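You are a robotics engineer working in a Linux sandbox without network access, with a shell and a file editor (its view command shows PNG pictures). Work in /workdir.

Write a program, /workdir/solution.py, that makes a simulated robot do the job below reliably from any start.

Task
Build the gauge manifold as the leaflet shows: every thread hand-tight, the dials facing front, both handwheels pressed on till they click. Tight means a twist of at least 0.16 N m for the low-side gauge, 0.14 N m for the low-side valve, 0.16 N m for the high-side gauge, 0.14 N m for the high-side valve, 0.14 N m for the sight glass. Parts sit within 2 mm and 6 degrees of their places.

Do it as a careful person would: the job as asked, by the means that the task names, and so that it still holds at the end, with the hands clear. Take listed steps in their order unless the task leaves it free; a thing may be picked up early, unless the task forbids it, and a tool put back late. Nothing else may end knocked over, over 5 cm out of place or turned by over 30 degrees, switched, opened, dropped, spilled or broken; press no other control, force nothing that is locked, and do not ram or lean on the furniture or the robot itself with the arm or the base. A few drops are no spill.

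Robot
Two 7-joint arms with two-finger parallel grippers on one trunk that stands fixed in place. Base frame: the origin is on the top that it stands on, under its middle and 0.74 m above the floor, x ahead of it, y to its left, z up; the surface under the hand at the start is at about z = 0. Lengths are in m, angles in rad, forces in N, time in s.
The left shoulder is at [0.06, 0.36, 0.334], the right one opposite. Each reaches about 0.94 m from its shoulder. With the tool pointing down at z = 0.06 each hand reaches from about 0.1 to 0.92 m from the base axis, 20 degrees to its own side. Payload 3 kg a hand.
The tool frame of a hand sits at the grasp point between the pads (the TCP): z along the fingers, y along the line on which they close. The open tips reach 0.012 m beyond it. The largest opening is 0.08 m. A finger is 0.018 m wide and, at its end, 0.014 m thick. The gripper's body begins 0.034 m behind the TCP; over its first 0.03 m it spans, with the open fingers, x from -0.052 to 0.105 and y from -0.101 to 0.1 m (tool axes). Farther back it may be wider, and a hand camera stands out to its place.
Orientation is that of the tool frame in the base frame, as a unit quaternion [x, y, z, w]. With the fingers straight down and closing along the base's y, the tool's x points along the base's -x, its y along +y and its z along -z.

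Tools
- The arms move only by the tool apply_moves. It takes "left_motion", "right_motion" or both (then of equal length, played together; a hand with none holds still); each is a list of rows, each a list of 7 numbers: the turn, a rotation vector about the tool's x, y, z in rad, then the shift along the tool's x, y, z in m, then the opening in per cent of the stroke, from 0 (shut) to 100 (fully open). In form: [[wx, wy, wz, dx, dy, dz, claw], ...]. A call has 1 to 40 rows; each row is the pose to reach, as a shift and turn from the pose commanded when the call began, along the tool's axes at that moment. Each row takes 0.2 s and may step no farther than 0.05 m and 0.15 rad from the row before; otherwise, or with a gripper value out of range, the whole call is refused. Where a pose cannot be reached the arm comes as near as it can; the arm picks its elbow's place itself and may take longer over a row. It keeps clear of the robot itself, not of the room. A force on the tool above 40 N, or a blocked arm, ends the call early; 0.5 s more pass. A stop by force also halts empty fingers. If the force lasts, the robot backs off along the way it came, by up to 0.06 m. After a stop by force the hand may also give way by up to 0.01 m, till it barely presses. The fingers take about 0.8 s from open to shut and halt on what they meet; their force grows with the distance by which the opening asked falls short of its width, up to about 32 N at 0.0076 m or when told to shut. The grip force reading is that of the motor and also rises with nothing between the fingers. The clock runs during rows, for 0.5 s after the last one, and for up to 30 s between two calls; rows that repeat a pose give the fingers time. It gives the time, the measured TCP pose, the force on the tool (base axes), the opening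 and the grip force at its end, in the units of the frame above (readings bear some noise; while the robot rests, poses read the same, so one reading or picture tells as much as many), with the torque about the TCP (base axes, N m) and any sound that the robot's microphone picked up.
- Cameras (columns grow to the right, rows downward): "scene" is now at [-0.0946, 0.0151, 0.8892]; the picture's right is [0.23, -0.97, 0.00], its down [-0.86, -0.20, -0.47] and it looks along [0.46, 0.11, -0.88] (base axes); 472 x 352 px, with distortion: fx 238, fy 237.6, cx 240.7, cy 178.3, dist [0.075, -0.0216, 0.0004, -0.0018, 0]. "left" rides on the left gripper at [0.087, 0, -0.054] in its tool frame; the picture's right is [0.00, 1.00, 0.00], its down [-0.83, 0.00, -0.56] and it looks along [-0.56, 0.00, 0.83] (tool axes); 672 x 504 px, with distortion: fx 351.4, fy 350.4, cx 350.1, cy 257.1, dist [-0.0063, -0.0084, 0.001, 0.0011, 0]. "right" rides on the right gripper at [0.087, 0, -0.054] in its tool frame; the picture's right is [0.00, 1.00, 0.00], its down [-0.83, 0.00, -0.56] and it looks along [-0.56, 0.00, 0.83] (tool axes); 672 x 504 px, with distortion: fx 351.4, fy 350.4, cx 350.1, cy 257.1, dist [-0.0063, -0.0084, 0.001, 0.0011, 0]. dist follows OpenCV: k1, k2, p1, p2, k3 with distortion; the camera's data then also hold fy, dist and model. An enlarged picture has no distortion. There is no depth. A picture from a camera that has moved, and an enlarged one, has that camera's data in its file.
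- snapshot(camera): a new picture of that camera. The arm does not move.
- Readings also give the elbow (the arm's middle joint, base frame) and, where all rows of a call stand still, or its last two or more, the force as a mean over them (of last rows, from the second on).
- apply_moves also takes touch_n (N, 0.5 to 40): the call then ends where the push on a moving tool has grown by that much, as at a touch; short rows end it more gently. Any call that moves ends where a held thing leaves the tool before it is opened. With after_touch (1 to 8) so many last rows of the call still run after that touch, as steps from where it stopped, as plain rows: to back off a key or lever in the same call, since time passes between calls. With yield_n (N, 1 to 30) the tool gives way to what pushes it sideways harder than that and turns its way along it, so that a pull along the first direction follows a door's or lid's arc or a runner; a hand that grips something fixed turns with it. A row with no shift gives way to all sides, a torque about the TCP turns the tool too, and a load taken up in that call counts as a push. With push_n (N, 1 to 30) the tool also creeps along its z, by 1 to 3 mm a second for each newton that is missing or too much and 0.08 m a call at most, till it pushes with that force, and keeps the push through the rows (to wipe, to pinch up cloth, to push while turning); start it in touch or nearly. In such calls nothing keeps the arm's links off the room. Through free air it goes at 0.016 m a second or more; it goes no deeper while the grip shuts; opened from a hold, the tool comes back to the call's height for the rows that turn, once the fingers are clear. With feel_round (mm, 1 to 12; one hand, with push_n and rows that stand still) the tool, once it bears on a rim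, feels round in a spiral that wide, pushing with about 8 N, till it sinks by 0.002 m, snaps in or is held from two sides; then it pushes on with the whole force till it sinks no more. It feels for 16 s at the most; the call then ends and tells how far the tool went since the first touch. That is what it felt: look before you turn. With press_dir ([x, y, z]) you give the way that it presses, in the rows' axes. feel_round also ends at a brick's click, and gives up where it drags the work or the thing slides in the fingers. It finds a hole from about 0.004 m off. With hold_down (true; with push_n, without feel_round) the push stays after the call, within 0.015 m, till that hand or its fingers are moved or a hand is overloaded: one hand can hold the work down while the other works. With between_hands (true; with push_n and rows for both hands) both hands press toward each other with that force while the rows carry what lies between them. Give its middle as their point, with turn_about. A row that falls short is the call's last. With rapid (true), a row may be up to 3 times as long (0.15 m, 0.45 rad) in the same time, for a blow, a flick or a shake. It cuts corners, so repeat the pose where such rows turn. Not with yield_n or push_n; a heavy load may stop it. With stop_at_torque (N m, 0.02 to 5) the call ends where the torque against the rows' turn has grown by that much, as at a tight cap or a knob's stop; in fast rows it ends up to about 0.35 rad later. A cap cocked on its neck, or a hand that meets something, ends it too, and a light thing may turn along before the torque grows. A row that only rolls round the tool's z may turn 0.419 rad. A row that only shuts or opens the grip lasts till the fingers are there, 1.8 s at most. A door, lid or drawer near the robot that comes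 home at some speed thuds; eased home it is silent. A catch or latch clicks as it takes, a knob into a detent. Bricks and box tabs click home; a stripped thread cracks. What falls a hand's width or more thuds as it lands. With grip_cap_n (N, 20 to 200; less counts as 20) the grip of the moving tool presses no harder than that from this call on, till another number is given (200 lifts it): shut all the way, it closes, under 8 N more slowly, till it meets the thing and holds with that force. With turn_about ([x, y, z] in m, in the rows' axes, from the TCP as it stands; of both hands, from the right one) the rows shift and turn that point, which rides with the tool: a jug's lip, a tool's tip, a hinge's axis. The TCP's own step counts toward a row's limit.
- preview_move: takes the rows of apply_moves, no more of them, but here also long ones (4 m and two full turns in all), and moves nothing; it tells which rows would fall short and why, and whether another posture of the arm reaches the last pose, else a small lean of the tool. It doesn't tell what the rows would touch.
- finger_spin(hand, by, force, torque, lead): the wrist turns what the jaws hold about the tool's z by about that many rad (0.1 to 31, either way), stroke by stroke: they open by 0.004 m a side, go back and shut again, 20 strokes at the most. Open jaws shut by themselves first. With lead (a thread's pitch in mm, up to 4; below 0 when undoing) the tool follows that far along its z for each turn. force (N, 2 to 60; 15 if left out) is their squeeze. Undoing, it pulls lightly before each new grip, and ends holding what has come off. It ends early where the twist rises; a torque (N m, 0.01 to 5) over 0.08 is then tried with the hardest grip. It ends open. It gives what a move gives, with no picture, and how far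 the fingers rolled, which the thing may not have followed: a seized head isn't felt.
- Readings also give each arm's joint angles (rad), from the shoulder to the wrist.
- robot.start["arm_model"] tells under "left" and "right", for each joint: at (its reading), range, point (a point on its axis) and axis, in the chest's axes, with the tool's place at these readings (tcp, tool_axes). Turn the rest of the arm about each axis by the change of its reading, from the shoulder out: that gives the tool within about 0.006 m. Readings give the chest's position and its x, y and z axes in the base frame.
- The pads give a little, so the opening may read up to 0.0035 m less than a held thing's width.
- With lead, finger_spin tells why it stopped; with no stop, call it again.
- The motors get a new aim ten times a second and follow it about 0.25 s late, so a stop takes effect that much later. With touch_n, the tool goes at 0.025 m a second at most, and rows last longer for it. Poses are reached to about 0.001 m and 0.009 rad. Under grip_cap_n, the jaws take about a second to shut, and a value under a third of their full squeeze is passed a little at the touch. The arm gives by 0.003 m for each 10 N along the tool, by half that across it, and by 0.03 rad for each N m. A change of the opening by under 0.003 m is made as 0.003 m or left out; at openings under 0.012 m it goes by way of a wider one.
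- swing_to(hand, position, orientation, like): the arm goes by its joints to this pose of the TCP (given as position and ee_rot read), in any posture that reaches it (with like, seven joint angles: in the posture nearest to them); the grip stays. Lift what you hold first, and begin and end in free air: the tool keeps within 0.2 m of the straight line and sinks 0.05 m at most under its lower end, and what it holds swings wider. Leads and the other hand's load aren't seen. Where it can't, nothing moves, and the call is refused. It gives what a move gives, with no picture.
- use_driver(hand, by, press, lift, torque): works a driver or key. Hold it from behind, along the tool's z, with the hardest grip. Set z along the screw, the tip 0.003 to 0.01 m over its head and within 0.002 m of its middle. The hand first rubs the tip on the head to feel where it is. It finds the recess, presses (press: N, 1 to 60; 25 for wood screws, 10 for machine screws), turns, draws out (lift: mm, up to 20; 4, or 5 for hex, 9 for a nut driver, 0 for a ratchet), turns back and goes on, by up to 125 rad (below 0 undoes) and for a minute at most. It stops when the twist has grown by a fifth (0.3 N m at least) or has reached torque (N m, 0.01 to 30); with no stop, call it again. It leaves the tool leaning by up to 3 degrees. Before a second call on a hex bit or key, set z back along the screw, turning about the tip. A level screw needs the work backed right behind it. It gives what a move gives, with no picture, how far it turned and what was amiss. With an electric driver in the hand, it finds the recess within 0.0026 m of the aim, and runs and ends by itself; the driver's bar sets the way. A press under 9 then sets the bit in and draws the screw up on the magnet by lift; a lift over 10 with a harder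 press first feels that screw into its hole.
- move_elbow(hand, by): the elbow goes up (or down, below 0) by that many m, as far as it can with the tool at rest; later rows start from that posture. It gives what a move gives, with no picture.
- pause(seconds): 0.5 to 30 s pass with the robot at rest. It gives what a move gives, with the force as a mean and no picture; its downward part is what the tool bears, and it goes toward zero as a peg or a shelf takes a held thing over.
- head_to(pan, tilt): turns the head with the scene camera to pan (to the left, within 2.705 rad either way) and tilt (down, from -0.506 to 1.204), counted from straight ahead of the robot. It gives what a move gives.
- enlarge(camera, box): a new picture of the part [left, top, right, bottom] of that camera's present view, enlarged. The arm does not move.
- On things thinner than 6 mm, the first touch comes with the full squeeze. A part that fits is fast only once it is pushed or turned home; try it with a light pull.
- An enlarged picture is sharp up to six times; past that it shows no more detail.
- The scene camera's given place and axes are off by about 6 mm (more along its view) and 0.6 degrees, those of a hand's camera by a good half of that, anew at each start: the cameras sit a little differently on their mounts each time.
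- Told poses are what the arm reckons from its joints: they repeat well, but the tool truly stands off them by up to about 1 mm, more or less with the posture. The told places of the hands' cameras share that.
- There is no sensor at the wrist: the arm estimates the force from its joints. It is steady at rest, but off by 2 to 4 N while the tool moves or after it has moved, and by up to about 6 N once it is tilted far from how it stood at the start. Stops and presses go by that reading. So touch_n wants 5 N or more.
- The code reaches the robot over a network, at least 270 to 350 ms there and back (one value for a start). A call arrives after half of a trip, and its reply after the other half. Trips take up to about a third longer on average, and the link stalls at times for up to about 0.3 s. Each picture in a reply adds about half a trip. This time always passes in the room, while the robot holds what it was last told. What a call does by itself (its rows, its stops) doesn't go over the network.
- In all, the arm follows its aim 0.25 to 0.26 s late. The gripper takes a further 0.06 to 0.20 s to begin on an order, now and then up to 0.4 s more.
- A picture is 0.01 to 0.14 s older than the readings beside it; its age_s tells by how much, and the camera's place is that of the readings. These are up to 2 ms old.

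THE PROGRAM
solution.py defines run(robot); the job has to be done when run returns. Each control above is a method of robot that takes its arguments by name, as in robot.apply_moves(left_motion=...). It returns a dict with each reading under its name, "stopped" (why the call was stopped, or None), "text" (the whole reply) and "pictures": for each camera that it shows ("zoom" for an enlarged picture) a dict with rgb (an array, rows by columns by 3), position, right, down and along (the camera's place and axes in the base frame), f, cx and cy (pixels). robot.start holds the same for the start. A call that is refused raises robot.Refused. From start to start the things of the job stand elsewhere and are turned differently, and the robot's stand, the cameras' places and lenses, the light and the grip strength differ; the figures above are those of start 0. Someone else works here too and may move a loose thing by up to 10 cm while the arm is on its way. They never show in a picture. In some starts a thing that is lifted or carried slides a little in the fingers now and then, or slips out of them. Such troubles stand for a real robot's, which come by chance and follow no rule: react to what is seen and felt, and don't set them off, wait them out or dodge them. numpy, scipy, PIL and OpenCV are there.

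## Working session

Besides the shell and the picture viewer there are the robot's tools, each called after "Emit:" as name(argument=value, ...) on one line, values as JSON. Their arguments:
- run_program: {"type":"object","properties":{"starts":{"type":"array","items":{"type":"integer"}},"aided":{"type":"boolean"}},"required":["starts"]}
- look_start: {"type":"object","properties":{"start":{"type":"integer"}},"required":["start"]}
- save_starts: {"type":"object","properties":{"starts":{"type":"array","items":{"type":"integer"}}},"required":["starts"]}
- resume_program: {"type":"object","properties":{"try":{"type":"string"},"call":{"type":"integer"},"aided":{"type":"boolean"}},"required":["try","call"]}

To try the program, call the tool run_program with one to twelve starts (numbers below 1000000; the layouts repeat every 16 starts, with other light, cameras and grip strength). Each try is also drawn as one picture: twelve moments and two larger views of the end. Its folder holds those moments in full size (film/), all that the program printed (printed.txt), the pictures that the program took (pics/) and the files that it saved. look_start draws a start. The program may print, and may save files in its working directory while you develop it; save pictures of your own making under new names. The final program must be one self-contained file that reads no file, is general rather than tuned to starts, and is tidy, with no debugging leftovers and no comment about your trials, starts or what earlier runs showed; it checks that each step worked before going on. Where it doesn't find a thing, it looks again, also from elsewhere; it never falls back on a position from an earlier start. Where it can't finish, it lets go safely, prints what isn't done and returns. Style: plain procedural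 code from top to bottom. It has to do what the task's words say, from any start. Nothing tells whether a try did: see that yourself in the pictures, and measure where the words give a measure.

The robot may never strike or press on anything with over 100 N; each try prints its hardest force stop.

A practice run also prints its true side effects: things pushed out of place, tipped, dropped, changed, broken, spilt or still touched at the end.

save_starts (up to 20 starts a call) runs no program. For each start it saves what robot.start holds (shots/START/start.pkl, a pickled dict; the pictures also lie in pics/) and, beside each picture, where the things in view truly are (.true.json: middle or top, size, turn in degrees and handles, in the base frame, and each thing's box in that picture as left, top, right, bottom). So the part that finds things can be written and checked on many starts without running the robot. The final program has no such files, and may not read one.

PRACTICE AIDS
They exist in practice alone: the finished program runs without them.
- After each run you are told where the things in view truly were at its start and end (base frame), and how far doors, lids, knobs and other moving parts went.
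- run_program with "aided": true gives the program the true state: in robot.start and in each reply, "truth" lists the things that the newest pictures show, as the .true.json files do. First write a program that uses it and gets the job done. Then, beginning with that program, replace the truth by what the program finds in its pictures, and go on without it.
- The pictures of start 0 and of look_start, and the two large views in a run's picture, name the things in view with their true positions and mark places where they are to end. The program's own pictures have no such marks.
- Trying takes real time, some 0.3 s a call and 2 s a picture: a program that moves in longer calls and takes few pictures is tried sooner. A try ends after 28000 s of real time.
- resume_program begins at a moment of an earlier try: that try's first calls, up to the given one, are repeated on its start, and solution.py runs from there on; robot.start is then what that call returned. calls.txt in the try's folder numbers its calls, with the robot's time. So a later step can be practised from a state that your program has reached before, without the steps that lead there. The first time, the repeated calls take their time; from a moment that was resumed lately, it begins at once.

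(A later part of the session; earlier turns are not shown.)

```bash
cd /workdir && cat sol/b_arm.py
```

```text
# ---------------------------------------------------------------- the arms

def call(control, **arguments):
    """Uses one of the robot's controls and keeps its readings."""
    plain = {key: np.asarray(value).tolist() for key, value in arguments.items()}
    try:
        reply = getattr(S["robot"], control)(**plain)
    except S["robot"].Refused as refusal:
        raise Setback(f"{control} was refused: {refusal}") from None
    S["reply"] = {**S["reply"], **reply}
    S["clicked"] |= any("heard" in line and ("snap" in line or "click" in line) for line in reply["text"].splitlines())
    return reply


def tool(hand):
    return frame(S["reply"][hand + "_position"], Rotation.from_quat(S["reply"][hand + "_ee_rot"]).as_rotvec())


def joints(hand):
    return np.array(S["reply"][hand + "_joint angles"])


def width(hand):
    return S["reply"][hand + "_gripper_width"]


def read_arm(hand):
    model, chest = S["reply"]["arm_model"][hand], np.array(S["reply"]["chest position"])
    axes = np.array(model["axis"]) / norm(model["axis"], axis=1)[:, None]
    low, high = np.array(model["range"]).T
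    tcp = frame(model["tcp"] + chest, Rotation.from_matrix(np.transpose(model["tool_axes"])).as_rotvec())
    return dict(at=np.array(model["at"]), low=low, high=high, points=model["point"] + chest, axes=axes, tcp=tcp,
                cross=np.cross(np.eye(3), axes[:, None]))


def forward(hand, angles):
    """For rows of joint angles: the tool's poses, and each joint's axis and a point on it."""
    arm = S["arm"][hand]
    pose = np.tile(np.eye(4), (len(angles), 1, 1))
    axes, points = np.empty((2, len(angles), 7, 3))
    for j, turn in enumerate((angles - arm["at"]).T[:, :, None, None]):
        rotation, cross = pose[:, :3, :3], arm["cross"][j]
        axes[:, j] = rotation @ arm["axes"][j]
        points[:, j] = rotation @ arm["points"][j] + pose[:, :3, 3]
        pose[:, :3, :3] = rotation @ (np.eye(3) + np.sin(turn) * cross + (1 - np.cos(turn)) * (cross @ cross))
        pose[:, :3, 3] = points[:, j] - pose[:, :3, :3] @ arm["points"][j]
    return pose @ arm["tcp"], axes, points


def solve(hand, goals, angles, steps, ease=0.0):
    """Joint angles for tool poses, eased off the joints' ends, and the room left to them (below 0: not reached)."""
    arm = S["arm"][hand]
    for step in range(steps):
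        pose, axes, points = forward(hand, angles)
        twist = np.cross(pose[:, :3, :3], goals[:, :3, :3], axis=1).sum(2) / 2
        cosine = ((pose[:, :3, :3] * goals[:, :3, :3]).sum((1, 2)) - 1) / 2
        sine = norm(twist, axis=1) + 1e-9
        error = np.hstack([goals[:, :3, 3] - pose[:, :3, 3], 0.3 * twist * (np.arctan2(sine, cosine) / sine)[:, None]])
        columns = np.concatenate([np.cross(axes, pose[:, None, :3, 3] - points), 0.3 * axes], 2)
        rows = columns.transpose(0, 2, 1)
        pull = np.exp(4 * (arm["low"] - angles)) - np.exp(4 * (angles - arm["high"])) - angles * [0, 0, 0.08, 0, 0.08, 0, 0]
        pull = pull[..., None] * ease * (step < steps - 5)
        change = (columns @ np.linalg.solve(rows @ columns + 1e-4 * np.eye(6), error[..., None] - rows @ pull) + pull)[..., 0]
        angles = np.clip(angles + change / np.maximum(1, 2 * np.abs(change).max(1))[:, None], arm["low"], arm["high"])
    room = np.minimum(angles - arm["low"], arm["high"] - angles).min(1)
    return angles, np.where(norm(error, axis=1) < 1e-3, room, -1)


def link_clearance(hand, angles, solids):
    """The least distance of elbow, forearm and wrist from the solids and from the other, parked arm."""
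    poses, axes, points = forward(hand, angles)
    forearm = axes[:, 4] * np.sign((axes[:, 4] * (points[:, 3] - points[:, 4])).sum(1))[:, None]
    balls = [(points[:, 3] + side * axes[:, 3], 0.07) for side in (-0.055, 0.055)]
    balls += [(points[:, 4] + back * forearm, 0.066) for back in (0, 0.16, 0.24, 0.32)]
    balls += [(points[:, 4] + back * forearm + 0.075 * axes[:, 5], 0.052) for back in (0, 0.07, 0.14)]
    balls += [(points[:, 6] - back * poses[:, :3, 2], 0.055) for back in (0.05, 0.11, 0.15)]
    centres, radii = zip(*balls)
    return (gap(np.stack(centres, 1), solids + PARKED_ARM[other(hand)]) - radii).min(1)


def other(hand):
    return HANDS[1 - HANDS.index(hand)]


def postures(hand, chains, solids):
    """For each chain of tool poses: the posture at its last pose, and a cost (infinite if it can't be followed)."""
    arm = S["arm"][hand]
    offset = chains[:, 0, :3, 3] - 0.21 * chains[:, 0, :3, 2] - arm["points"][0]
    heading = np.arctan2(offset[:, 1], offset[:, 0]) * arm["axes"][0, 2]
    seeds = np.array([[-swivel, -0.2, swivel, 2.2, 0, 1, (arm["low"][6] + arm["high"][6]) / 2 + roll]
                      for swivel in (-0.9, 0, 0.9) for roll in (-1.9, 0, 1.9)])
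    angles = (seeds + heading[:, None, None] * np.eye(7)[0]).reshape(-1, 7)
    room, space = np.ones((2, len(angles)))
    for k in range(chains.shape[1]):
        live = room > 0.1
        goals = np.repeat(chains[:, k], len(seeds), 0)[live]
        angles[live], left = solve(hand, goals, angles[live], 9 if k else 30, 0.15 if k else 0.6)
        room[live] = np.minimum(room[live], left)
        space[live] = np.minimum(space[live], link_clearance(hand, angles[live], solids))
    cost = (4 * np.maximum(0.45 - room, 0) + 25 * np.maximum(0.06 - space, 0) + np.maximum(0.7 - angles[:, 3], 0)
            + 3 * np.maximum(0.55 - forward(hand, angles)[2][:, 3, 2], 0) + 0.1 * np.abs(angles[:, [2, 4]]).sum(1)
            + 0.06 * norm(angles - joints(hand), axis=1))
    cost = np.where((room > 0.1) & (space > 0.02), cost, np.inf).reshape(len(chains), -1)
    return angles.reshape(len(chains), -1, 7)[np.arange(len(chains)), cost.argmin(1)], cost.min(1)


def find_route(hand, goal, balls, solids):
    """Postures from the present one to the goal between which the arm can swing without touching anything."""
    arm = S["arm"][hand]
    ends = np.array([joints(hand), goal])
    end_poses = forward(hand, ends)[0]
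    solids_for_hand = solids + PARKED_ARM[other(hand)]
    end_gaps = np.minimum(clearance(end_poses, balls, solids_for_hand), link_clearance(hand, ends, solids))

    def is_clear(route):
        angles = np.vstack([np.linspace(a, b, int(np.abs(b - a).max() / 0.05) + 3) for a, b in zip(route, route[1:])])
        poses = forward(hand, angles)[0]
        away = norm(poses[:, None, :3, 3] - end_poses[:, :3, 3], axis=2)
        wanted = np.minimum(0.028, (end_gaps - 0.004 + 0.15 * away).min(1))
        return (link_clearance(hand, angles, solids) > wanted).all() and (clearance(poses, balls, solids_for_hand) > wanted).all()

    routes = [ends]
    for height in (0.18, 0.24, 0.32, 0.4):
        raised = along(Z, np.maximum(height - end_poses[:, 2, 3], 0)) @ end_poses
        first, last = solve(hand, raised, ends, 20, 0.2)[0]
        routes += [[ends[0], first, goal], [ends[0], last, goal], [ends[0], first, last, goal]]
        for _ in range(60):
            via = (first + last) / 2 + S["dice"].normal(0, [0.5, 0.4, 0.5, 0.4, 0.4, 0.4, 0.7])
            routes.append([ends[0], first, np.clip(via, arm["low"] + 0.1, arm["high"] - 0.1), last, goal])
    for route in sorted(routes, key=lambda r: norm(np.diff(r, axis=0), axis=1).sum() + 0.3 * len(r)):
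        if is_clear(route):
            return route
    raise Setback(f"no free way for the {hand} arm")


def swing(hand, start, goal):
    """Swings from one posture to the next, in shorter swings where the tool's way would bulge or sag."""
    poses = forward(hand, np.linspace(start, goal, 11))[0]
    way = poses[:, :3, 3]
    if norm(way - np.linspace(way[0], way[-1], 11), axis=1).max() > 0.1 or way[:, 2].min() < way[[0, -1], 2].min() - 0.03:
        swing(hand, start, (start + goal) / 2)
        swing(hand, (start + goal) / 2, goal)
    elif np.abs(goal - start).max() > 0.01:
        reply = call("swing_to", hand=hand, position=way[-1], orientation=Rotation.from_matrix(poses[-1, :3, :3]).as_quat(), like=goal)
        if reply["stopped"] or norm(tool(hand)[:3, 3] - way[-1]) > 0.01:
            raise Setback(f"the {hand} arm's swing fell short: {reply['stopped']}")


def travel(hand, goal):
    """Takes the hand, with what it holds, through free air to a posture."""
    balls, held = hand_balls(width(hand)), S["held"]
    if held:
        points = apply(held["pose"], corners_of(kind_of(held["name"])["shape"])[::5])
        balls = np.vstack([balls, np.c_[points, np.full(len(points), 0.003)]])
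    route = find_route(hand, goal, balls, obstacles())
    S["parked"].discard(hand)
    for start, end in zip(route, route[1:]):
        swing(hand, start, end)


def park(hand):
    if hand not in S["parked"]:
        travel(hand, postures(hand, PARKED[hand][None, None], [])[0][0])
        S["parked"].add(hand)


def play(hand, steps, **options):
    """Plays rows of (turn, shift) with the opening as it was last asked."""
    rows = [list(step) + [100 * S["opening"][hand] / 0.08] for step in steps]
    return call("apply_moves", **{hand + "_motion": rows}, **options)


def set_opening(hand, opening):
    S["opening"][hand] = min(opening, 0.08)
    play(hand, np.zeros((1, 6)))


def move(hand, goal, **options):
    """Moves the tool in a straight line; tells whether it got there."""
    change = inv(tool(hand)) @ goal
    step = np.r_[turn_of(change), change[:3, 3]]
    count = min(int(max(norm(step[:3]) / 0.1, norm(step[3:]) / 0.015)) + 1, 40)
    play(hand, np.linspace(0, step, count + 1)[1:], **options)
    miss = inv(goal) @ tool(hand)
    return norm(miss[:3, 3]) < 0.003 and norm(turn_of(miss)) < 0.05


def roll(hand, angle, pace=0.35, **options):
    """Rolls the tool round its own z; returns how far it went."""
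    before, count = tool(hand), int(abs(angle) / pace) + 1
    play(hand, np.linspace(0, [0, 0, angle, 0, 0, 0], count + 1)[1:], **options)
    gone = np.radians(yaw_of(inv(before) @ tool(hand)))
    return (gone - angle / 2 + PI) % (2 * PI) - PI + angle / 2
```

```bash
cd /workdir && cat sol/c_vision.py
```

```text
# ---------------------------------------------------------------- pictures

def camera_in(picture):
    axes = np.transpose([picture["right"], picture["down"], picture["along"]])
    return frame(picture["position"], Rotation.from_matrix(axes).as_rotvec())


def photograph(camera, points=None, tiles=(1, 1)):
    """An enlarged picture that takes in the points (all of the view if none), joined from so many tiles."""
    lens = S["lens"][camera]
    limit = np.array(lens["rgb"].shape[1::-1])
    low, high = np.zeros(2), limit
    if points is not None:
        local = apply(inv(tool(camera) @ S["mount"][camera] if camera in HANDS else camera_in(lens)), points)
        flat = np.clip(local[:, :2] / np.maximum(local[:, 2:], 0.01), -1, 1)
        pixels = flat * (1 + lens["dist"][0] * (flat ** 2).sum(1, keepdims=True)) * lens["f"] + (lens["cx"], lens["cy"])
        low, high = np.clip(pixels.min(0), 0, limit), np.clip(pixels.max(0), 0, limit)
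    size = limit * np.clip(((high - low) / tiles / limit).max() * (1.06 if max(tiles) > 1 else 1), 1 / 6, 1)
    shots = []
    for place in itertools.product(*map(range, tiles)):
        corner = np.clip(low + (high - low) * (np.array(place) + 0.5) / tiles - size / 2, 0, limit - size)
        shots.append(call("enlarge", camera=camera, box=np.r_[corner, corner + size].astype(int))["pictures"]["zoom"])
    f = shots[0]["f"]
    centre = np.max([np.array([shot["cx"], shot["cy"]]) * f / shot["f"] for shot in shots], 0)
    shifts = [centre - np.array([shot["cx"], shot["cy"]]) * f / shot["f"] for shot in shots]
    rgb = np.zeros(np.r_[np.max(shifts, 0)[::-1] + shots[0]["rgb"].shape[:2], 3].astype(int), np.uint8)
    for shot, shift in zip(shots, shifts):
        cv2.warpAffine(np.ascontiguousarray(shot["rgb"]), np.c_[np.eye(2) * f / shot["f"], shift], rgb.shape[1::-1], rgb,
                       borderMode=cv2.BORDER_TRANSPARENT)
    return dict(camera=camera, told=camera_in(shots[0]), f=f, centre=centre, rgb=rgb, hues=hues_in(rgb))


def camera_of(picture):
    return picture["told"] @ S["fix"][picture["camera"]]


def project(camera, picture, points):
    local = (points - camera[:3, 3]) @ camera[:3, :3]
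    return local[..., :2] / np.maximum(local[..., 2:], 0.01) * picture["f"] + picture["centre"]


def hues_in(rgb):
    """How surely each pixel is red, blue or brass, after the greys are made neutral."""
    image = cv2.GaussianBlur(rgb.astype(np.float32), (0, 0), 0.7)
    few = image[::4, ::4].reshape(-1, 3)
    greys = few[(np.ptp(few, axis=1) < 0.3 * few.max(1)) & (few.max(1) > 40) & (few.max(1) < 240)]
    gain = np.median(greys.mean(1, keepdims=True) / greys, axis=0) if len(greys) else np.ones(3)
    r, g, b = np.moveaxis(image * np.float32(gain), 2, 0)
    red = np.clip(((r - np.maximum(g, b)) / (r + 12) - 0.25) / 0.16, 0, 1)
    blue = np.clip(((b - np.maximum(r, g)) / (b + 12) - 0.17) / 0.16, 0, 1)
    brass = np.clip(((np.minimum(r, g) - b) / (np.maximum(r, g) + 12) - 0.13) / 0.1, 0, 1)
    return dict(red=red, blue=blue, brass=brass * (1 - red))


def outline(camera, picture, solid):
    return cv2.convexHull(np.float32(project(camera, picture, apply(solid[0], solid[2]))))[:, 0]


# ---------------------------------------------------------------- finding the bench and the leaflet

def rims(tops, holes):
    """Points on the rims of rectangles and holes, each with the level direction that leads off the top."""
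    points, outward = [], []
    for x0, x1, y0, y1, z in tops:
        corners = np.array([(x0, y0, z), (x1, y0, z), (x1, y1, z), (x0, y1, z), (x0, y0, z)])
        for a, b in zip(corners, corners[1:]):
            for share in np.linspace(0.15, 0.85, 12 if norm(b - a) > 0.1 else 4):
                points.append(a + share * (b - a))
                outward.append(np.cross(b - a, Z) / norm(b - a))
    for x, y, z, radius in holes:
        for spoke in about(Z, np.arange(0, 360, 30))[:, :3, 0]:
            points.append((x, y, z) + radius * spoke)
            outward.append(-spoke)
    return np.array(points), np.array(outward)


def best_contrast(picture, poses, points, outward):
    """Of many poses, the one at which the picture is most surely brighter inside the given rim than outside."""
    light = cv2.GaussianBlur(np.log(picture["rgb"][..., :2].mean(2, dtype=np.float32) + 10), (0, 0), 1)
    scores = []
    for some in np.array_split(poses, len(poses) // 4000 + 1):
        inner, outer = (cv2.remap(light, np.float32(project(camera_of(picture), picture, apply(some, points + offset * outward))),
                                  None, cv2.INTER_LINEAR, borderMode=cv2.BORDER_REPLICATE) for offset in (-0.0035, 0.0035))
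        scores.append(np.clip(inner - outer, -0.25, 0.25).mean(1) / 0.25)
    scores = np.concatenate(scores)
    return poses[scores.argmax()], scores.max()


def grid(xs, ys, yaws=(0,)):
    x, y, yaw = np.reshape(np.meshgrid(xs, ys, yaws), (3, -1))
    return frame(np.c_[x, y, 0 * x], np.outer(np.radians(yaw), Z))


def find_bench(picture, poses):
    pose, score = best_contrast(picture, poses, *rims(TOPS[1:], HOLES))
    return pose if score > 0.3 else None


def find_leaflet(picture):
    up = about(Y, 29)[:3, 2]
    points = [Y * y for y in np.linspace(-0.2, 0.2, 20)] + [Y * side * 0.21 + up * z for side in (-1, 1) for z in np.linspace(0.01, 0.1, 8)]
    poses = S["bench"] @ grid(np.arange(0.08, 0.24, 0.003), np.arange(-0.15, 0.15, 0.004), np.arange(-12, 12.1, 1))
    pose, score = best_contrast(picture, poses, np.array(points), np.array([-up] * 20 + [-Y] * 8 + [Y] * 8))
    return pose if score > 0.5 else None


def edges_near(picture, bench, reach):
    """Where the picture shows the bench's rims, sought so many pixels across each: pixels, normals, which were found."""
    if "smooth" not in picture:
        picture["smooth"] = np.sqrt(gaussian_filter(picture["rgb"].astype(float), (0.7, 0.7, 0)) + 5)
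    points, outward = rims(TOPS, HOLES)
    pixels = project(camera_of(picture), picture, apply(bench, points))
    ahead = project(camera_of(picture), picture, apply(bench, points + 1e-4 * np.cross(Z, outward))) - pixels
    normals = ahead[:, ::-1] * (1, -1) / norm(ahead, axis=1)[:, None]
    steps = np.arange(-reach - 0.5, reach + 0.51, 0.25)
    line = pixels[:, None] + steps[:, None] * normals[:, None]
    values = np.stack([map_coordinates(picture["smooth"][..., c], line.T[::-1], order=1, mode="nearest").T for c in range(3)], 2)
    slope, steps = norm(values[:, 4:] - values[:, :-4], axis=2), steps[2:-2]
    peak = (slope * np.exp(-(steps / reach) ** 2 / 2)).argmax(1)
    height = slope[np.arange(len(slope)), peak]
    weight = np.maximum(slope - 0.7 * height[:, None], 0) * (np.abs(steps - steps[peak, None]) < 1.6)
    offset = (weight * steps).sum(1) / (weight.sum(1) + 1e-9)
    inside = (pixels > 5).all(1) & (pixels < np.array(picture["rgb"].shape[1::-1]) - 5).all(1)
    return pixels + offset[:, None] * normals, normals, inside & (height > 0.3)


def align_cameras(pictures):
    """Fits the bench's pose and each camera's seat on its mount to the rims in the pictures; returns the misfit in pixels."""
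    cameras = sorted({picture["camera"] for picture in pictures})
    spread = np.r_[0.05, 0.05, 0.001, 0.05, np.concatenate([np.repeat([0.004, 0.007], 3) * (1 if c in HANDS else 2) for c in cameras])]
    points, rough, values = rims(TOPS, HOLES)[0], S["bench"], np.zeros(len(spread))
    nearby = np.arange(-0.03, 0.0301, 0.0015)
    guesses = [best_contrast(picture, rough @ grid(nearby, nearby), *rims(TOPS[1:], HOLES))[0] for picture in pictures]

    def misfit(values, edges):
        S["bench"] = rough @ frame(values[:3], Z * values[3])
        S["fix"].update({camera: frame(*values[4 + 6 * i:10 + 6 * i].reshape(2, 3)) for i, camera in enumerate(cameras)})
        seen = apply(S["bench"], points)
        return np.concatenate([((project(camera_of(picture), picture, seen) - pixels) * normals).sum(1)[found]
                               for picture, (pixels, normals, found) in zip(pictures, edges)] + [values / spread])

    for reach in (4, 4, 3, 2, 2, 2):
        edges = [edges_near(picture, guess, reach) for picture, guess in zip(pictures, guesses)]
        if guesses[0] is not guesses[-1]:
            values = least_squares(misfit, values, args=(edges,), x_scale=1e-3).x
        values = least_squares(misfit, values, args=(edges,), x_scale=1e-3, loss="cauchy", f_scale=reach / 4).x
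        left_over = misfit(values, edges)
        guesses = [S["bench"]] * len(pictures)
    return np.median(np.abs(left_over))


# ---------------------------------------------------------------- fitting a part's shape to pictures

def trusted(camera, picture, shape, name, points):
    """For a part's colour and for brass: the pixels that no other thing hides or shares that colour in."""
    trust = np.ones((2,) + shape, np.uint8)
    channels = {PARTS[name][1]: [0], "brass": [1], "mirror": [0, 1], "any": [0, 1]}
    masks = []
    for solid in things(name):
        pose, half, corners, is_round, paint = solid
        local = apply(inv(pose), points)
        touch = np.clip(local, -half, half)
        if is_round:
            touch[:, :2] = local[:, :2] * np.minimum(1, half[0] / (norm(local[:, :2], axis=1)[:, None] + 1e-9))
        hides = (((apply(inv(pose), camera[None, :3, 3]) - touch) * (local - touch)).sum(1) < 0).any()
        if ((apply(pose, corners) - camera[:3, 3]) @ camera[:3, 2]).max() > 0.02:
            masks.append((solid, [0, 1] if hides else channels.get(paint, []), hides))
    for solid, chosen, hides in masks:
        polygon = np.int32(np.round(np.clip(outline(camera, picture, solid), -9999, 9999)))
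        for channel in chosen:
            cv2.fillConvexPoly(trust[channel], polygon, 0)
            cv2.polylines(trust[channel], [polygon], True, 0, 3)
        if solid[4] == "mirror" and not hides:
            top = project(camera, picture, apply(solid[0], solid[2][1::2]))
            for channel in chosen:
                cv2.fillConvexPoly(trust[channel], cv2.convexHull(np.int32(np.round(np.clip(top, -9999, 9999)))), 1)
    return np.float32(trust)


def cut_out(picture, name, pose, span, pixels):
    """A square piece of a picture, span metres wide, as a camera aimed at the part would see it."""
    camera, points = camera_of(picture), visible_middles(name, pose)
    ray = heart_of(name, pose) - camera[:3, 3]
    side = np.cross(camera[:3, 1], ray)
    aimed = camera.copy()
    aimed[:3, :3] = np.transpose([v / norm(v) for v in (side, np.cross(ray, side), ray)])
    piece = dict(camera=aimed, f=pixels * norm(ray) / span, centre=np.full(2, (pixels - 1) / 2))
    fine = (np.arange(3 * pixels) - (3 * pixels - 1) / 2) / 3 / piece["f"]
    source = np.float32(project(camera, picture, apply(aimed, np.dstack(np.meshgrid(fine, fine, 1)))))
    colour, brass, inside = (cv2.resize(cv2.remap(layer, source, None, cv2.INTER_LINEAR), (pixels, pixels), interpolation=cv2.INTER_AREA)
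                             for layer in (picture["hues"][PARTS[name][1]], picture["hues"]["brass"], np.float32(picture["rgb"].any(2))))
    piece["seen"] = np.stack([colour * (PARTS[name][1] != "brass"), brass])
    piece["trust"] = trusted(aimed, piece, (pixels, pixels), name, points) * (inside > 0.99)
    piece["grid"] = np.float32(np.vstack([np.indices((pixels, pixels))[::-1].reshape(2, -1), np.ones(pixels ** 2)]))
    return piece


def heart_of(name, pose):
    """The middle of the part's length."""
    return pose[:3, 3] + pose[:3, 2] * corners_of(kind_of(name)["shape"])[:, 2].max() / 2


def floor_under(name, pose):
    """The height below which a part that stands in a hole is hidden."""
    for x, y, z, _ in HOLES:
        foot = (inv(S["bench"]) @ pose)[:3, 3] - (x, y, z)
        if tilt_of(pose) < 15 and norm(foot[:2]) < 0.006 and -0.014 < foot[2] < 0:
            return z + S["bench"][2, 3]
    return -1


def visible_middles(name, pose):
    middles = apply(pose, np.array([solid[0][:3, 3] for solid in kind_of(name)["shape"]]))
    middles[:, 2] = np.maximum(middles[:, 2], floor_under(name, pose) + 0.004)
    return middles


def draw(piece, name, pose, floor=-1):
    """The part's colour and brass as the piece would show them."""
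    camera, image = piece["camera"], np.zeros((2, piece["grid"].shape[1]), np.float32)
    for place, _, corners, _, paint in sorted(placed(pose, kind_of(name)["shape"]), key=lambda s: -norm(s[0][:3, 3] - camera[:3, 3])):
        points = apply(place, corners)
        points[:, 2] = np.maximum(points[:, 2], floor)
        hull = cv2.convexHull(np.float32(project(camera, piece, points)))[:, 0]
        normals = (np.roll(hull, -1, 0) - hull)[:, ::-1] * np.float32([1, -1])
        normals /= norm(normals, axis=1)[:, None] + 1e-9
        cover = np.clip(0.5 - (np.c_[normals, -(normals * hull).sum(1)] @ piece["grid"]).max(0), 0, 1)
        image += cover * (np.float32([[paint == "colour"], [paint == "brass"]]) - image)
    return image.reshape(piece["seen"].shape)


def likeness(piece, name, pose):
    """From 0 to 1: how well the piece agrees with the part in that pose, in and just round its outline."""
    model = draw(piece, name, pose, floor_under(name, pose))
    near = cv2.dilate(model.max(0), np.ones((9, 9))) * piece["trust"]
    hidden = max(0.3 * model.sum() - (model * near).sum(), 0)
    return 1 - ((near * np.abs(model - piece["seen"])).sum() + hidden) / ((near * (model + piece["seen"])).sum() + hidden + 1e-6)


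def refine(name, pose, pictures, spread, axes=np.eye(3)):
    """Shifts and turns a pose till the part fits the pictures; returns it and its likeness in each picture.

    The spread tells how far it is expected to be off: along the axes in metres, then round them in radians.
    """
    size, heart, floor = kind_of(name)["size"], heart_of(name, pose), floor_under(name, pose)
    pieces = [cut_out(picture, name, pose, 1.15 * size, 80) for picture in pictures]
    units = np.r_[np.full(3, size / 150), np.full(3, 0.02)]

    def posed(values):
        return frame(heart + axes @ values[:3], axes @ values[3:]) @ frame(-heart) @ pose

    def misfit(values, blur):
        layers = [layer for piece in pieces for layer in piece["trust"] * (draw(piece, name, posed(values), floor) - piece["seen"])]
        return np.concatenate([np.sqrt(blur) * cv2.GaussianBlur(layer, (0, 0), blur)[::2, ::2].ravel() for layer in layers] + [values / spread])

    values = np.zeros(6)
    for blur in (5, 2.5, 1.2):
        now = misfit(values, blur)
        for _ in range(6):
            slopes = np.transpose([misfit(values + unit, blur) - now for unit in np.diag(units)])
            step = -np.linalg.solve(slopes.T @ slopes + 1e-3 * np.eye(6), slopes.T @ now)
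            trials = [(values + share * step * units, misfit(values + share * step * units, blur)) for share in (0.5, 1, 2)]
            best, then = min(trials, key=lambda trial: trial[1] @ trial[1])
            gained = 1 - (then @ then) / (now @ now + 1e-9)
            if gained > 0:
                values, now = best, then
            if gained < 0.01:
                break
    return posed(values), [likeness(piece, name, posed(values)) for piece in pieces]


def lying(name, pose):
    """The pose raised or lowered till the part touches the table."""
    return along(Z, S["bench"][2, 3] - apply(pose, corners_of(kind_of(name)["shape"]))[:, 2].min()) @ pose


def guess_poses(name, near, pictures, slack):
    """The likeliest ways in which the part may rest within slack of a pose, going by the pictures."""
    kind, heart = kind_of(name), heart_of(name, near)
    pieces = [cut_out(picture, name, near, kind["size"] + 2 * slack, 64) for picture in pictures]
    shift = int(64 * slack / (kind["size"] + 2 * slack))
    gains = [np.pad(np.dstack(piece["trust"] * (2 * piece["seen"] - 1)), ((shift, shift), (shift, shift), (0, 0))) for piece in pieces]
    guesses = []
    for rest in kind["rests"]:
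        upright = abs(rest[2, 2]) > 0.99 and PARTS[name][0] != "gauge"
        for yaw in (0, 30) if upright else range(0, 360, 15):
            pose = about(Z, yaw) @ rest
            pose = frame(heart - heart_of(name, pose)) @ pose
            weight = np.outer(Z, Z) * 0.02
            pull, score = weight @ heart_of(name, lying(name, pose)), 0
            for piece, gain in zip(pieces, gains):
                match = cv2.matchTemplate(gain, np.dstack(draw(piece, name, pose)), cv2.TM_CCORR)
                _, peak, _, place = cv2.minMaxLoc(match)
                ray = piece["camera"][:3, :3] @ np.r_[np.array(place) - shift, piece["f"]]
                across = np.eye(3) - np.outer(ray, ray) / (ray @ ray)
                weight, pull, score = weight + across, pull + across @ piece["camera"][:3, 3], score + peak
            guesses.append((score, frame(np.linalg.solve(weight, pull) - heart) @ pose))
    chosen = []
    for _, pose in sorted(guesses, key=lambda guess: -guess[0]):
        if len(chosen) < 4 and all(norm(turn_of(inv(pose) @ taken)) > 0.5 for taken in chosen):
            chosen.append(pose)
    return chosen


def recognise(name, near, pictures, slack):
    """The pose near the given one in which the part fits the pictures best, and its likeness."""
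    spread = [0.01] * 3 + [0.3] * 3 if len(pictures) > 1 else [0.01, 0.01, 0.001, 0.04, 0.04, 0.3]
    fits = [refine(name, pose, pictures, spread) for pose in guess_poses(name, near, pictures, slack)]
    pose, scores = max(fits, key=lambda fit: np.mean(fit[1]))
    return pose, np.mean(scores)


def spot(name, picture):
    """Seeks a part anywhere on the table in one picture; returns (likeness, pose) of the candidates, the best first."""
    camera, kind = camera_of(picture), kind_of(name)
    trust = trusted(camera, picture, picture["rgb"].shape[:2], name, camera[None, :3, 3])
    colour = picture["hues"][PARTS[name][1]] * trust[0] * (PARTS[name][1] != "brass")
    marked = np.uint8((colour > 0.5) | (picture["hues"]["brass"] * trust[1] > 0.5))
    count, labels, stats, centres = cv2.connectedComponentsWithStats(cv2.morphologyEx(marked, cv2.MORPH_CLOSE, np.ones((5, 5))))
    found = []
    for blob in range(1, count):
        ray = camera[:3, :3] @ np.r_[(centres[blob] - picture["centre"]) / picture["f"], 1]
        depth = (0.015 - camera[2, 3]) / min(ray[2], -0.01)
        point = camera[:3, 3] + depth * ray
        x, y, _ = apply(inv(S["bench"]), point[None])[0]
        area = (depth / picture["f"]) ** 2 * (stats[blob, 4] if PARTS[name][1] == "brass" else colour[labels == blob].sum())
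        if area > 0.03 * kind["size"] ** 2 and -0.42 < x < 0.38 and abs(y) < 0.62:
            near = frame(point - heart_of(name, np.eye(4)))
            pose, score = recognise(name, near, [picture], max(0.012, 0.5 * np.sqrt(area)))
            found.append((score, pose))
    return sorted(found, key=lambda candidate: -candidate[0])
```

```bash
cd /workdir && cat sol/d_look.py sol/e_plan.py
```

```text
# ---------------------------------------------------------------- looking for things

def around(point, radius):
    return point + radius * np.vstack([np.eye(3), -np.eye(3)])


def viewpoints(hand, points, distances, *left_out):
    """Postures from which the hand's camera looks at the points: (cost, posture, direction of view), the best first."""
    mount, solids = S["mount"][hand] @ S["fix"][hand], obstacles(*left_out)
    tools = np.array([frame(points.mean(0)) @ about(Z, yaw) @ about(Y, 180 + lean) @ frame(-mount[:3, 3] - distance * mount[:3, 2])
                      for yaw in range(0, 360, 30) for lean in (0, 18) for distance in distances])
    cameras = tools @ mount
    sights = points + np.linspace(0.02, 1, 50)[:, None, None, None] * (cameras[:, None, :3, 3] - points)
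    hidden = (gap(sights, solids).min(0) < 0).mean(1)
    angles, costs = postures(hand, tools[:, None], solids)
    costs += 6 * hidden + 3 * norm(cameras[:, :3, 3] - points.mean(0), axis=1) + S["doubt"] * S["dice"].random(len(costs))
    costs[clearance(tools, hand_balls(0.08), obstacles()) < 0.03] = np.inf
    return [(costs[i], angles[i], cameras[i, :3, 2]) for i in np.argsort(costs) if np.isfinite(costs[i])]


def differing(views, count):
    """The best views that are at least 35 degrees apart."""
    chosen = []
    for view in views:
        if len(chosen) < count and all(view[2] @ taken[2] < np.cos(np.radians(35)) for taken in chosen):
            chosen.append(view)
    return chosen


def pictures_from(hand, views, points=None):
    park(other(hand))
    pictures = []
    for _, posture, _ in views:
        travel(hand, posture)
        pictures.append(photograph(hand, points))
    return pictures


def overview():
    """The work area as the scene camera sees it, with the arms out of the way."""
    for hand in HANDS:
        park(hand)
    return photograph("scene", np.array([(x, y, 0) for x in (0.0, 0.62) for y in (-0.42, 0.56)]), (3, 2))


def set_up():
    """Finds the bench and the leaflet, aligns all three cameras on the bench, and notes where the parts lie."""
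    scene = overview()
    bench = find_bench(scene, grid(np.arange(0.15, 0.5, 0.003), np.arange(-0.25, 0.35, 0.003)))
    if bench is None:
        raise Setback("the manifold is not to be seen")
    S["bench"] = bench
    S["leaflet"] = find_leaflet(scene)
    if S["leaflet"] is None:
        S["leaflet"] = bench @ along(X, 0.15)
    take_stock(scene)
    pictures = []
    for hand in HANDS:
        target = apply(bench, np.array([(0, y, TOP + 0.005) for y in (-0.1, 0, 0.1)]))
        views = differing(viewpoints(hand, target, [0.25]), 3) + viewpoints(hand, target, [0.36])[:1]
        pictures += pictures_from(hand, views)
    if align_cameras(pictures + [scene]) > 0.7:
        raise Setback("the cameras could not be aligned on the manifold")
    leaflet = find_leaflet(scene)
    if leaflet is not None:
        S["leaflet"] = leaflet
    S["at"].clear()
    take_stock(scene)


def take_stock(picture):
    """Notes where the picture shows the loose parts, the large ones first."""
    for name in sorted(PARTS, key=lambda name: ("gauge", "wheel", "valve", "glass").index(PARTS[name][0])):
        if name not in S["views"]:
            found = spot(name, picture)
            if found and found[0][0] > 0.55:
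                S["at"][name] = found[0][1]


def look_closely(name, near):
    """Measures a part's pose from two sides; tells whether it is there."""
    heart, size = heart_of(name, near), kind_of(name)["size"]
    points = visible_middles(name, near) + 0.003 * Z
    offers = [(hand, differing(viewpoints(hand, points, [0.2 + size / 3, 0.33], name), 2)) for hand in HANDS]
    hand, views = min(offers, key=lambda offer: sum(view[0] for view in offer[1]) + 50 * (2 - len(offer[1])) + (offer[0] in S["parked"]))
    if not views:
        return False
    pictures = pictures_from(hand, views, around(heart, size / 2 + 0.025))
    pose, score = recognise(name, near, pictures, 0.02)
    pose, scores = refine(name, pose, pictures, [0.005] * 3 + [0.15] * 3)
    if min(scores) < 0.5 or np.mean(scores) < 0.75:
        return False
    S["at"][name], S["views"][name] = pose, pictures
    return True


def search_pictures():
    """The overview first, then the work area piece by piece through the hands' cameras."""
    yield overview()
    for x, y in ((0.08, 0), (0.05, 0.28), (0.05, -0.25), (-0.13, 0.15), (-0.13, -0.2), (0.2, 0.42), (0.24, -0.26)):
        target = apply(S["bench"], np.array([(x, y, 0.02)]))
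        offers = [(view, hand) for hand in HANDS for view in viewpoints(hand, target, [0.33, 0.42])[:1]]
        if offers:
            view, hand = min(offers, key=lambda offer: offer[0][0])
            yield pictures_from(hand, [view])[0]


def locate(name):
    """Makes sure of a part's pose, and searches for it if it is not where it was last seen."""
    if name in S["views"] or name in S["at"] and look_closely(name, S["at"][name]):
        return
    S["at"].pop(name, None)
    for picture in search_pictures():
        if picture["camera"] == "scene":
            take_stock(picture)
        for score, pose in spot(name, picture)[:2]:
            if score > 0.4:
                S["at"][name] = pose
                if look_closely(name, pose):
                    return
        S["at"].pop(name, None)
    raise Setback("it is not to be found")


def glance(hand, name, pose, spread, axes=np.eye(3)):
    """One picture of a part from where the hand is: the part's pose, its likeness and the picture."""
    picture = photograph(hand, around(heart_of(name, pose), kind_of(name)["size"] / 2 + 0.012))
    spins = (0, 20, -20) if PARTS[name][0] == "valve" else (0,)
    pose, scores = max((refine(name, pose @ about(Z, spin), [picture], spread, axes) for spin in spins), key=lambda fit: fit[1][0])
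    return pose, scores[0], picture


def stands_in(name, mouth):
    """Whether the part stands in that hole, or on that stem."""
    pose = inv(mouth) @ S["at"][name]
    return tilt_of(pose) < 14 and norm(pose[:2, 3]) < 0.004 and -0.015 < pose[2, 3] < -0.002


def confirm(hand, name, pose):
    """Checks that a part which was just let go is where it was put."""
    S["at"][name] = pose
    S["views"].pop(name, None)
    seen, score, picture = glance(hand, name, pose, [0.0007, 0.0007, 0.004, 0.05, 0.05, 0.2])
    if score > 0.75 and norm(seen[:2, 3] - pose[:2, 3]) < 0.003:
        S["at"][name], S["views"][name] = seen, [picture]
    locate(name)


# ---------------------------------------------------------------- choosing grips and places

HOVER = along(Z, -0.06)
LIFT = along(Z, 0.07)
ABOVE = along(Z, 0.04)


def make_grips(kind):
    """Tool poses in the part's frame, each with the width between the pads, the opening to come with, and a cost."""
    tilts, rows = range(-180, 180, 10), []
    if kind == "gauge":
        for slant, spin, tilt, back in itertools.product((-50, -35, -20, 0, 20, 35, 50), (0, 180), tilts, (0.004, 0.007, 0.012, 0.017)):
            if back < 0.008 + 0.0095 * abs(np.sin(np.radians(tilt))):
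                rows += [(slant, spin, tilt, back, 0.063, opening, 0.4 + abs(slant) / 50 + 100 * max(back - 0.007, 0) + 80 * (0.08 - opening))
                         for opening in (0.08, 0.072)]
        rows += [(0, spin, tilt, back, 0.026, 0.044, 0) for spin in (90, 270) for tilt in tilts for back in (0.012, 0.02)]
    else:
        across = {"glass": 0.028, "valve": 0.024, "wheel": 0.037}[kind]
        for spin, tilt, back in itertools.product(range(0, 360, 30 if kind == "valve" else 15), tilts, (0.004, 0.0075)):
            rows += [(0, spin, tilt, back, across, across + play, 20 * back + 80 * (0.015 - play)) for play in (0.015, 0.008)]
    slant, spin, tilt, back, across, opening, cost = np.transpose(rows)
    poses = along(Z, KINDS[kind]["middle"]) @ about(X, slant) @ about(Z, spin) @ about(Y, 180 + tilt) @ along(Z, -back)
    free = np.isfinite(crowding(poses, opening, KINDS[kind]["shape"]) + crowding(poses, across + 0.005, KINDS[kind]["shape"]))
    return dict(pose=poses[free], across=across[free], opening=opening[free], cost=cost[free])


def crowding(tools, openings, solids, least=0.0008):
    """A cost for the hand's nearness to the solids; infinite where it would come closer than the least gap."""
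    costs = np.zeros(len(tools))
    for opening in np.unique(openings):
        balls, these = hand_balls(opening), openings == opening
        gaps = gap(apply(tools[these], balls[:, :3]), solids) - balls[:, 3]
        fingers, palm = gaps[:, :2 * len(FINGER)].min(1), gaps[:, 2 * len(FINGER):].min(1)
        costs[these] = np.where(gaps.min(1) < least, np.inf, 120 * np.maximum(0.006 - fingers, 0) + 120 * np.maximum(0.012 - palm, 0))
    return costs


def way_cost(tools, openings, solids, rise):
    """The cost of bringing the hand to each pose along its fingers, and of its rising from there."""
    room = placed(S["bench"], ROOM)
    costs = crowding(tools, openings, solids) + 0.3 * crowding(tools, openings, room)
    for poses, least in ((tools @ along(Z, -0.025), 0.002), (rise @ tools, 0.004), (tools @ HOVER, 0.008)):
        live = np.isfinite(costs)
        costs[live] += 0.5 * crowding(poses[live], openings[live], solids + room, least)
    return costs


def lean_cost(downward, most=72):
    lean = np.degrees(np.arccos(np.clip(downward, -1, 1)))
    return np.where(lean > most, np.inf, 0.6 * (lean / 45) ** 2)


def cheapest(costs, count):
    order = np.argsort(costs, axis=None)[:count]
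    return np.unravel_index(order[np.isfinite(costs.ravel()[order])], costs.shape)


def levelled(name, pose):
    """The pose of a round part that is not upright, turned about its own axis till its y is level."""
    if PARTS[name][0] == "gauge" or abs(pose[2, 2]) > 0.95:
        return pose
    return pose @ about(Z, np.degrees(np.arctan2(-pose[2, 1], -pose[2, 0])))


def plan(name, start, places):
    """The best hand, grip and place to take a part from the start pose to; None if there is none.

    Without a start, the part is in the hand already.
    """
    solids, held, goals = things(name), S["held"], places["poses"]
    grips = S["grips"][PARTS[name][0]] if start is not None else {key: np.array([value]) for key, value in held["grip"].items()}
    costs = grips["cost"][:, None] + places["costs"] + lean_cost(-grips["pose"][:, :3, 2] @ goals[:, 2, :3].T, places["lean"])
    costs += S["doubt"] * (S["dice"].random(len(costs))[:, None] + S["dice"].random(len(goals)))
    loose = [solid for part, pose in S["at"].items() if part != name and part not in S["done"] for solid in placed(pose, kind_of(part)["shape"])]
    costs[:, gap(apply(goals, corners_of(kind_of(name)["shape"])), loose).min(1) < 0.002] = np.inf
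    if start is not None:
        picks = levelled(name, start) @ grips["pose"]
        costs += lean_cost(-picks[:, 2, 2])[:, None]
        live = np.isfinite(costs).any(1)
        costs[live] += way_cost(picks[live], grips["opening"][live], solids, LIFT)[:, None]
    order = cheapest(costs.min(1), 200)[0]
    solids_for_arm, jobs = obstacles(), []
    for some in np.split(order, range(40, len(order), 40)):
        for hand in (HANDS if start is not None else [held["hand"]]) if len(some) else ():
            total, pick_postures = costs[some] + 0.5 * (hand in S["parked"]) + S["doubt"] * S["dice"].random(), None
            if start is not None:
                pick_postures, extra = postures(hand, np.stack([picks[some], LIFT @ picks[some], picks[some] @ HOVER], 1), solids_for_arm)
                total += extra[:, None]
            g, p = cheapest(total, 1200)
            ends = goals[p] @ grips["pose"][some[g]]
            total = total[g, p] + way_cost(ends, grips["opening"][some[g]], solids, ABOVE)
            best = cheapest(total, 100)[0]
            if len(best):
                put_postures, extra = postures(hand, np.stack([ends[best], ends[best] @ HOVER, ABOVE @ ends[best]], 1), solids_for_arm)
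                i = np.argmin(total[best] + extra)
                jobs.append(dict(cost=total[best[i]] + extra[i], hand=hand, place=p[best[i]], goal=goals[p[best[i]]], put=put_postures[i],
                                 pick=None if start is None else pick_postures[g[best[i]]], depth=places["depth"],
                                 grip={key: value[some[g[best[i]]]] for key, value in grips.items()}))
        if any(np.isfinite(job["cost"]) for job in jobs):
            return min(jobs, key=lambda job: job["cost"])
    return None


def places_in(name, mouths, yaws, lean=72):
    """The part's poses part way into these holes."""
    depth = min(kind_of(name)["sink"], 0.006)
    poses = np.array([mouth @ frame(-depth * Z, np.radians(yaw) * Z) for mouth in mouths for yaw in yaws])
    return dict(poses=poses, costs=np.zeros(len(poses)), lean=lean, depth=depth)


def places_on_table(name):
    """The part's poses on free patches of the table, the roomiest and handiest at the least cost."""
    kind = kind_of(name)
    points = (S["bench"] @ grid(np.arange(-0.22, 0.13, 0.015), np.arange(-0.3, 0.5, 0.015)))[:, :3, 3]
    room = np.minimum(gap(points + 0.01 * Z, things(name)) - kind["size"] / 2, points[:, 0] - 0.12)
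    patches = []
    for i in np.argsort(-np.minimum(room, 0.06) + 0.1 * norm(points - S["bench"][:3, 3], axis=1)):
        if room[i] > 0.008 and len(patches) < 10 and all(norm(points[i] - points[j]) > 0.06 for j in patches):
            patches.append(i)
    poses, costs = [], []
    for i, yaw, (rank, rest) in itertools.product(patches, range(0, 360, 30), enumerate(kind["rests"][:2])):
        pose = about(Z, yaw) @ rest
        poses.append(lying(name, frame(points[i] - heart_of(name, pose)) @ pose))
        costs.append(2 * rank + 20 * max(0.06 - room[i], 0))
    return dict(poses=np.array(poses), costs=np.array(costs), lean=72, depth=None)


def plan_over(name, height, opening, sweeps):
    """A hand, a posture and a tool pose straight over the part's place from which the tool can roll by one of the sweeps."""
    tools = S["bench"] @ frame(PARTS[name][2][:2] + (height,)) @ about(Y, 180) @ about(Z, np.arange(0, 360, 15))
    crowd = way_cost(tools, np.full(len(tools), opening), things(name), ABOVE)
    offers = []
    for rank, sweep in enumerate(sweeps):
        costs = np.max([np.roll(crowd, -k) for k in range(sweep // 15 + 1)], 0) + 0.4 * rank
        chains = np.stack([tools @ about(Z, sweep * share) for share in (0.5, 1, 0.5, 0)] + [tools @ HOVER], 1)
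        for hand in HANDS:
            angles, extra = postures(hand, chains, obstacles(name))
            total = costs + extra + 0.5 * (hand in S["parked"]) + S["doubt"] * S["dice"].random(len(costs))
            offers.append((total.min(), hand, angles[total.argmin()], tools[total.argmin()], np.radians(sweep)))
    best = min(offers, key=lambda offer: offer[0])
    if not np.isfinite(best[0]):
        raise Setback("no hand can get over its place")
    return best[1:]
```

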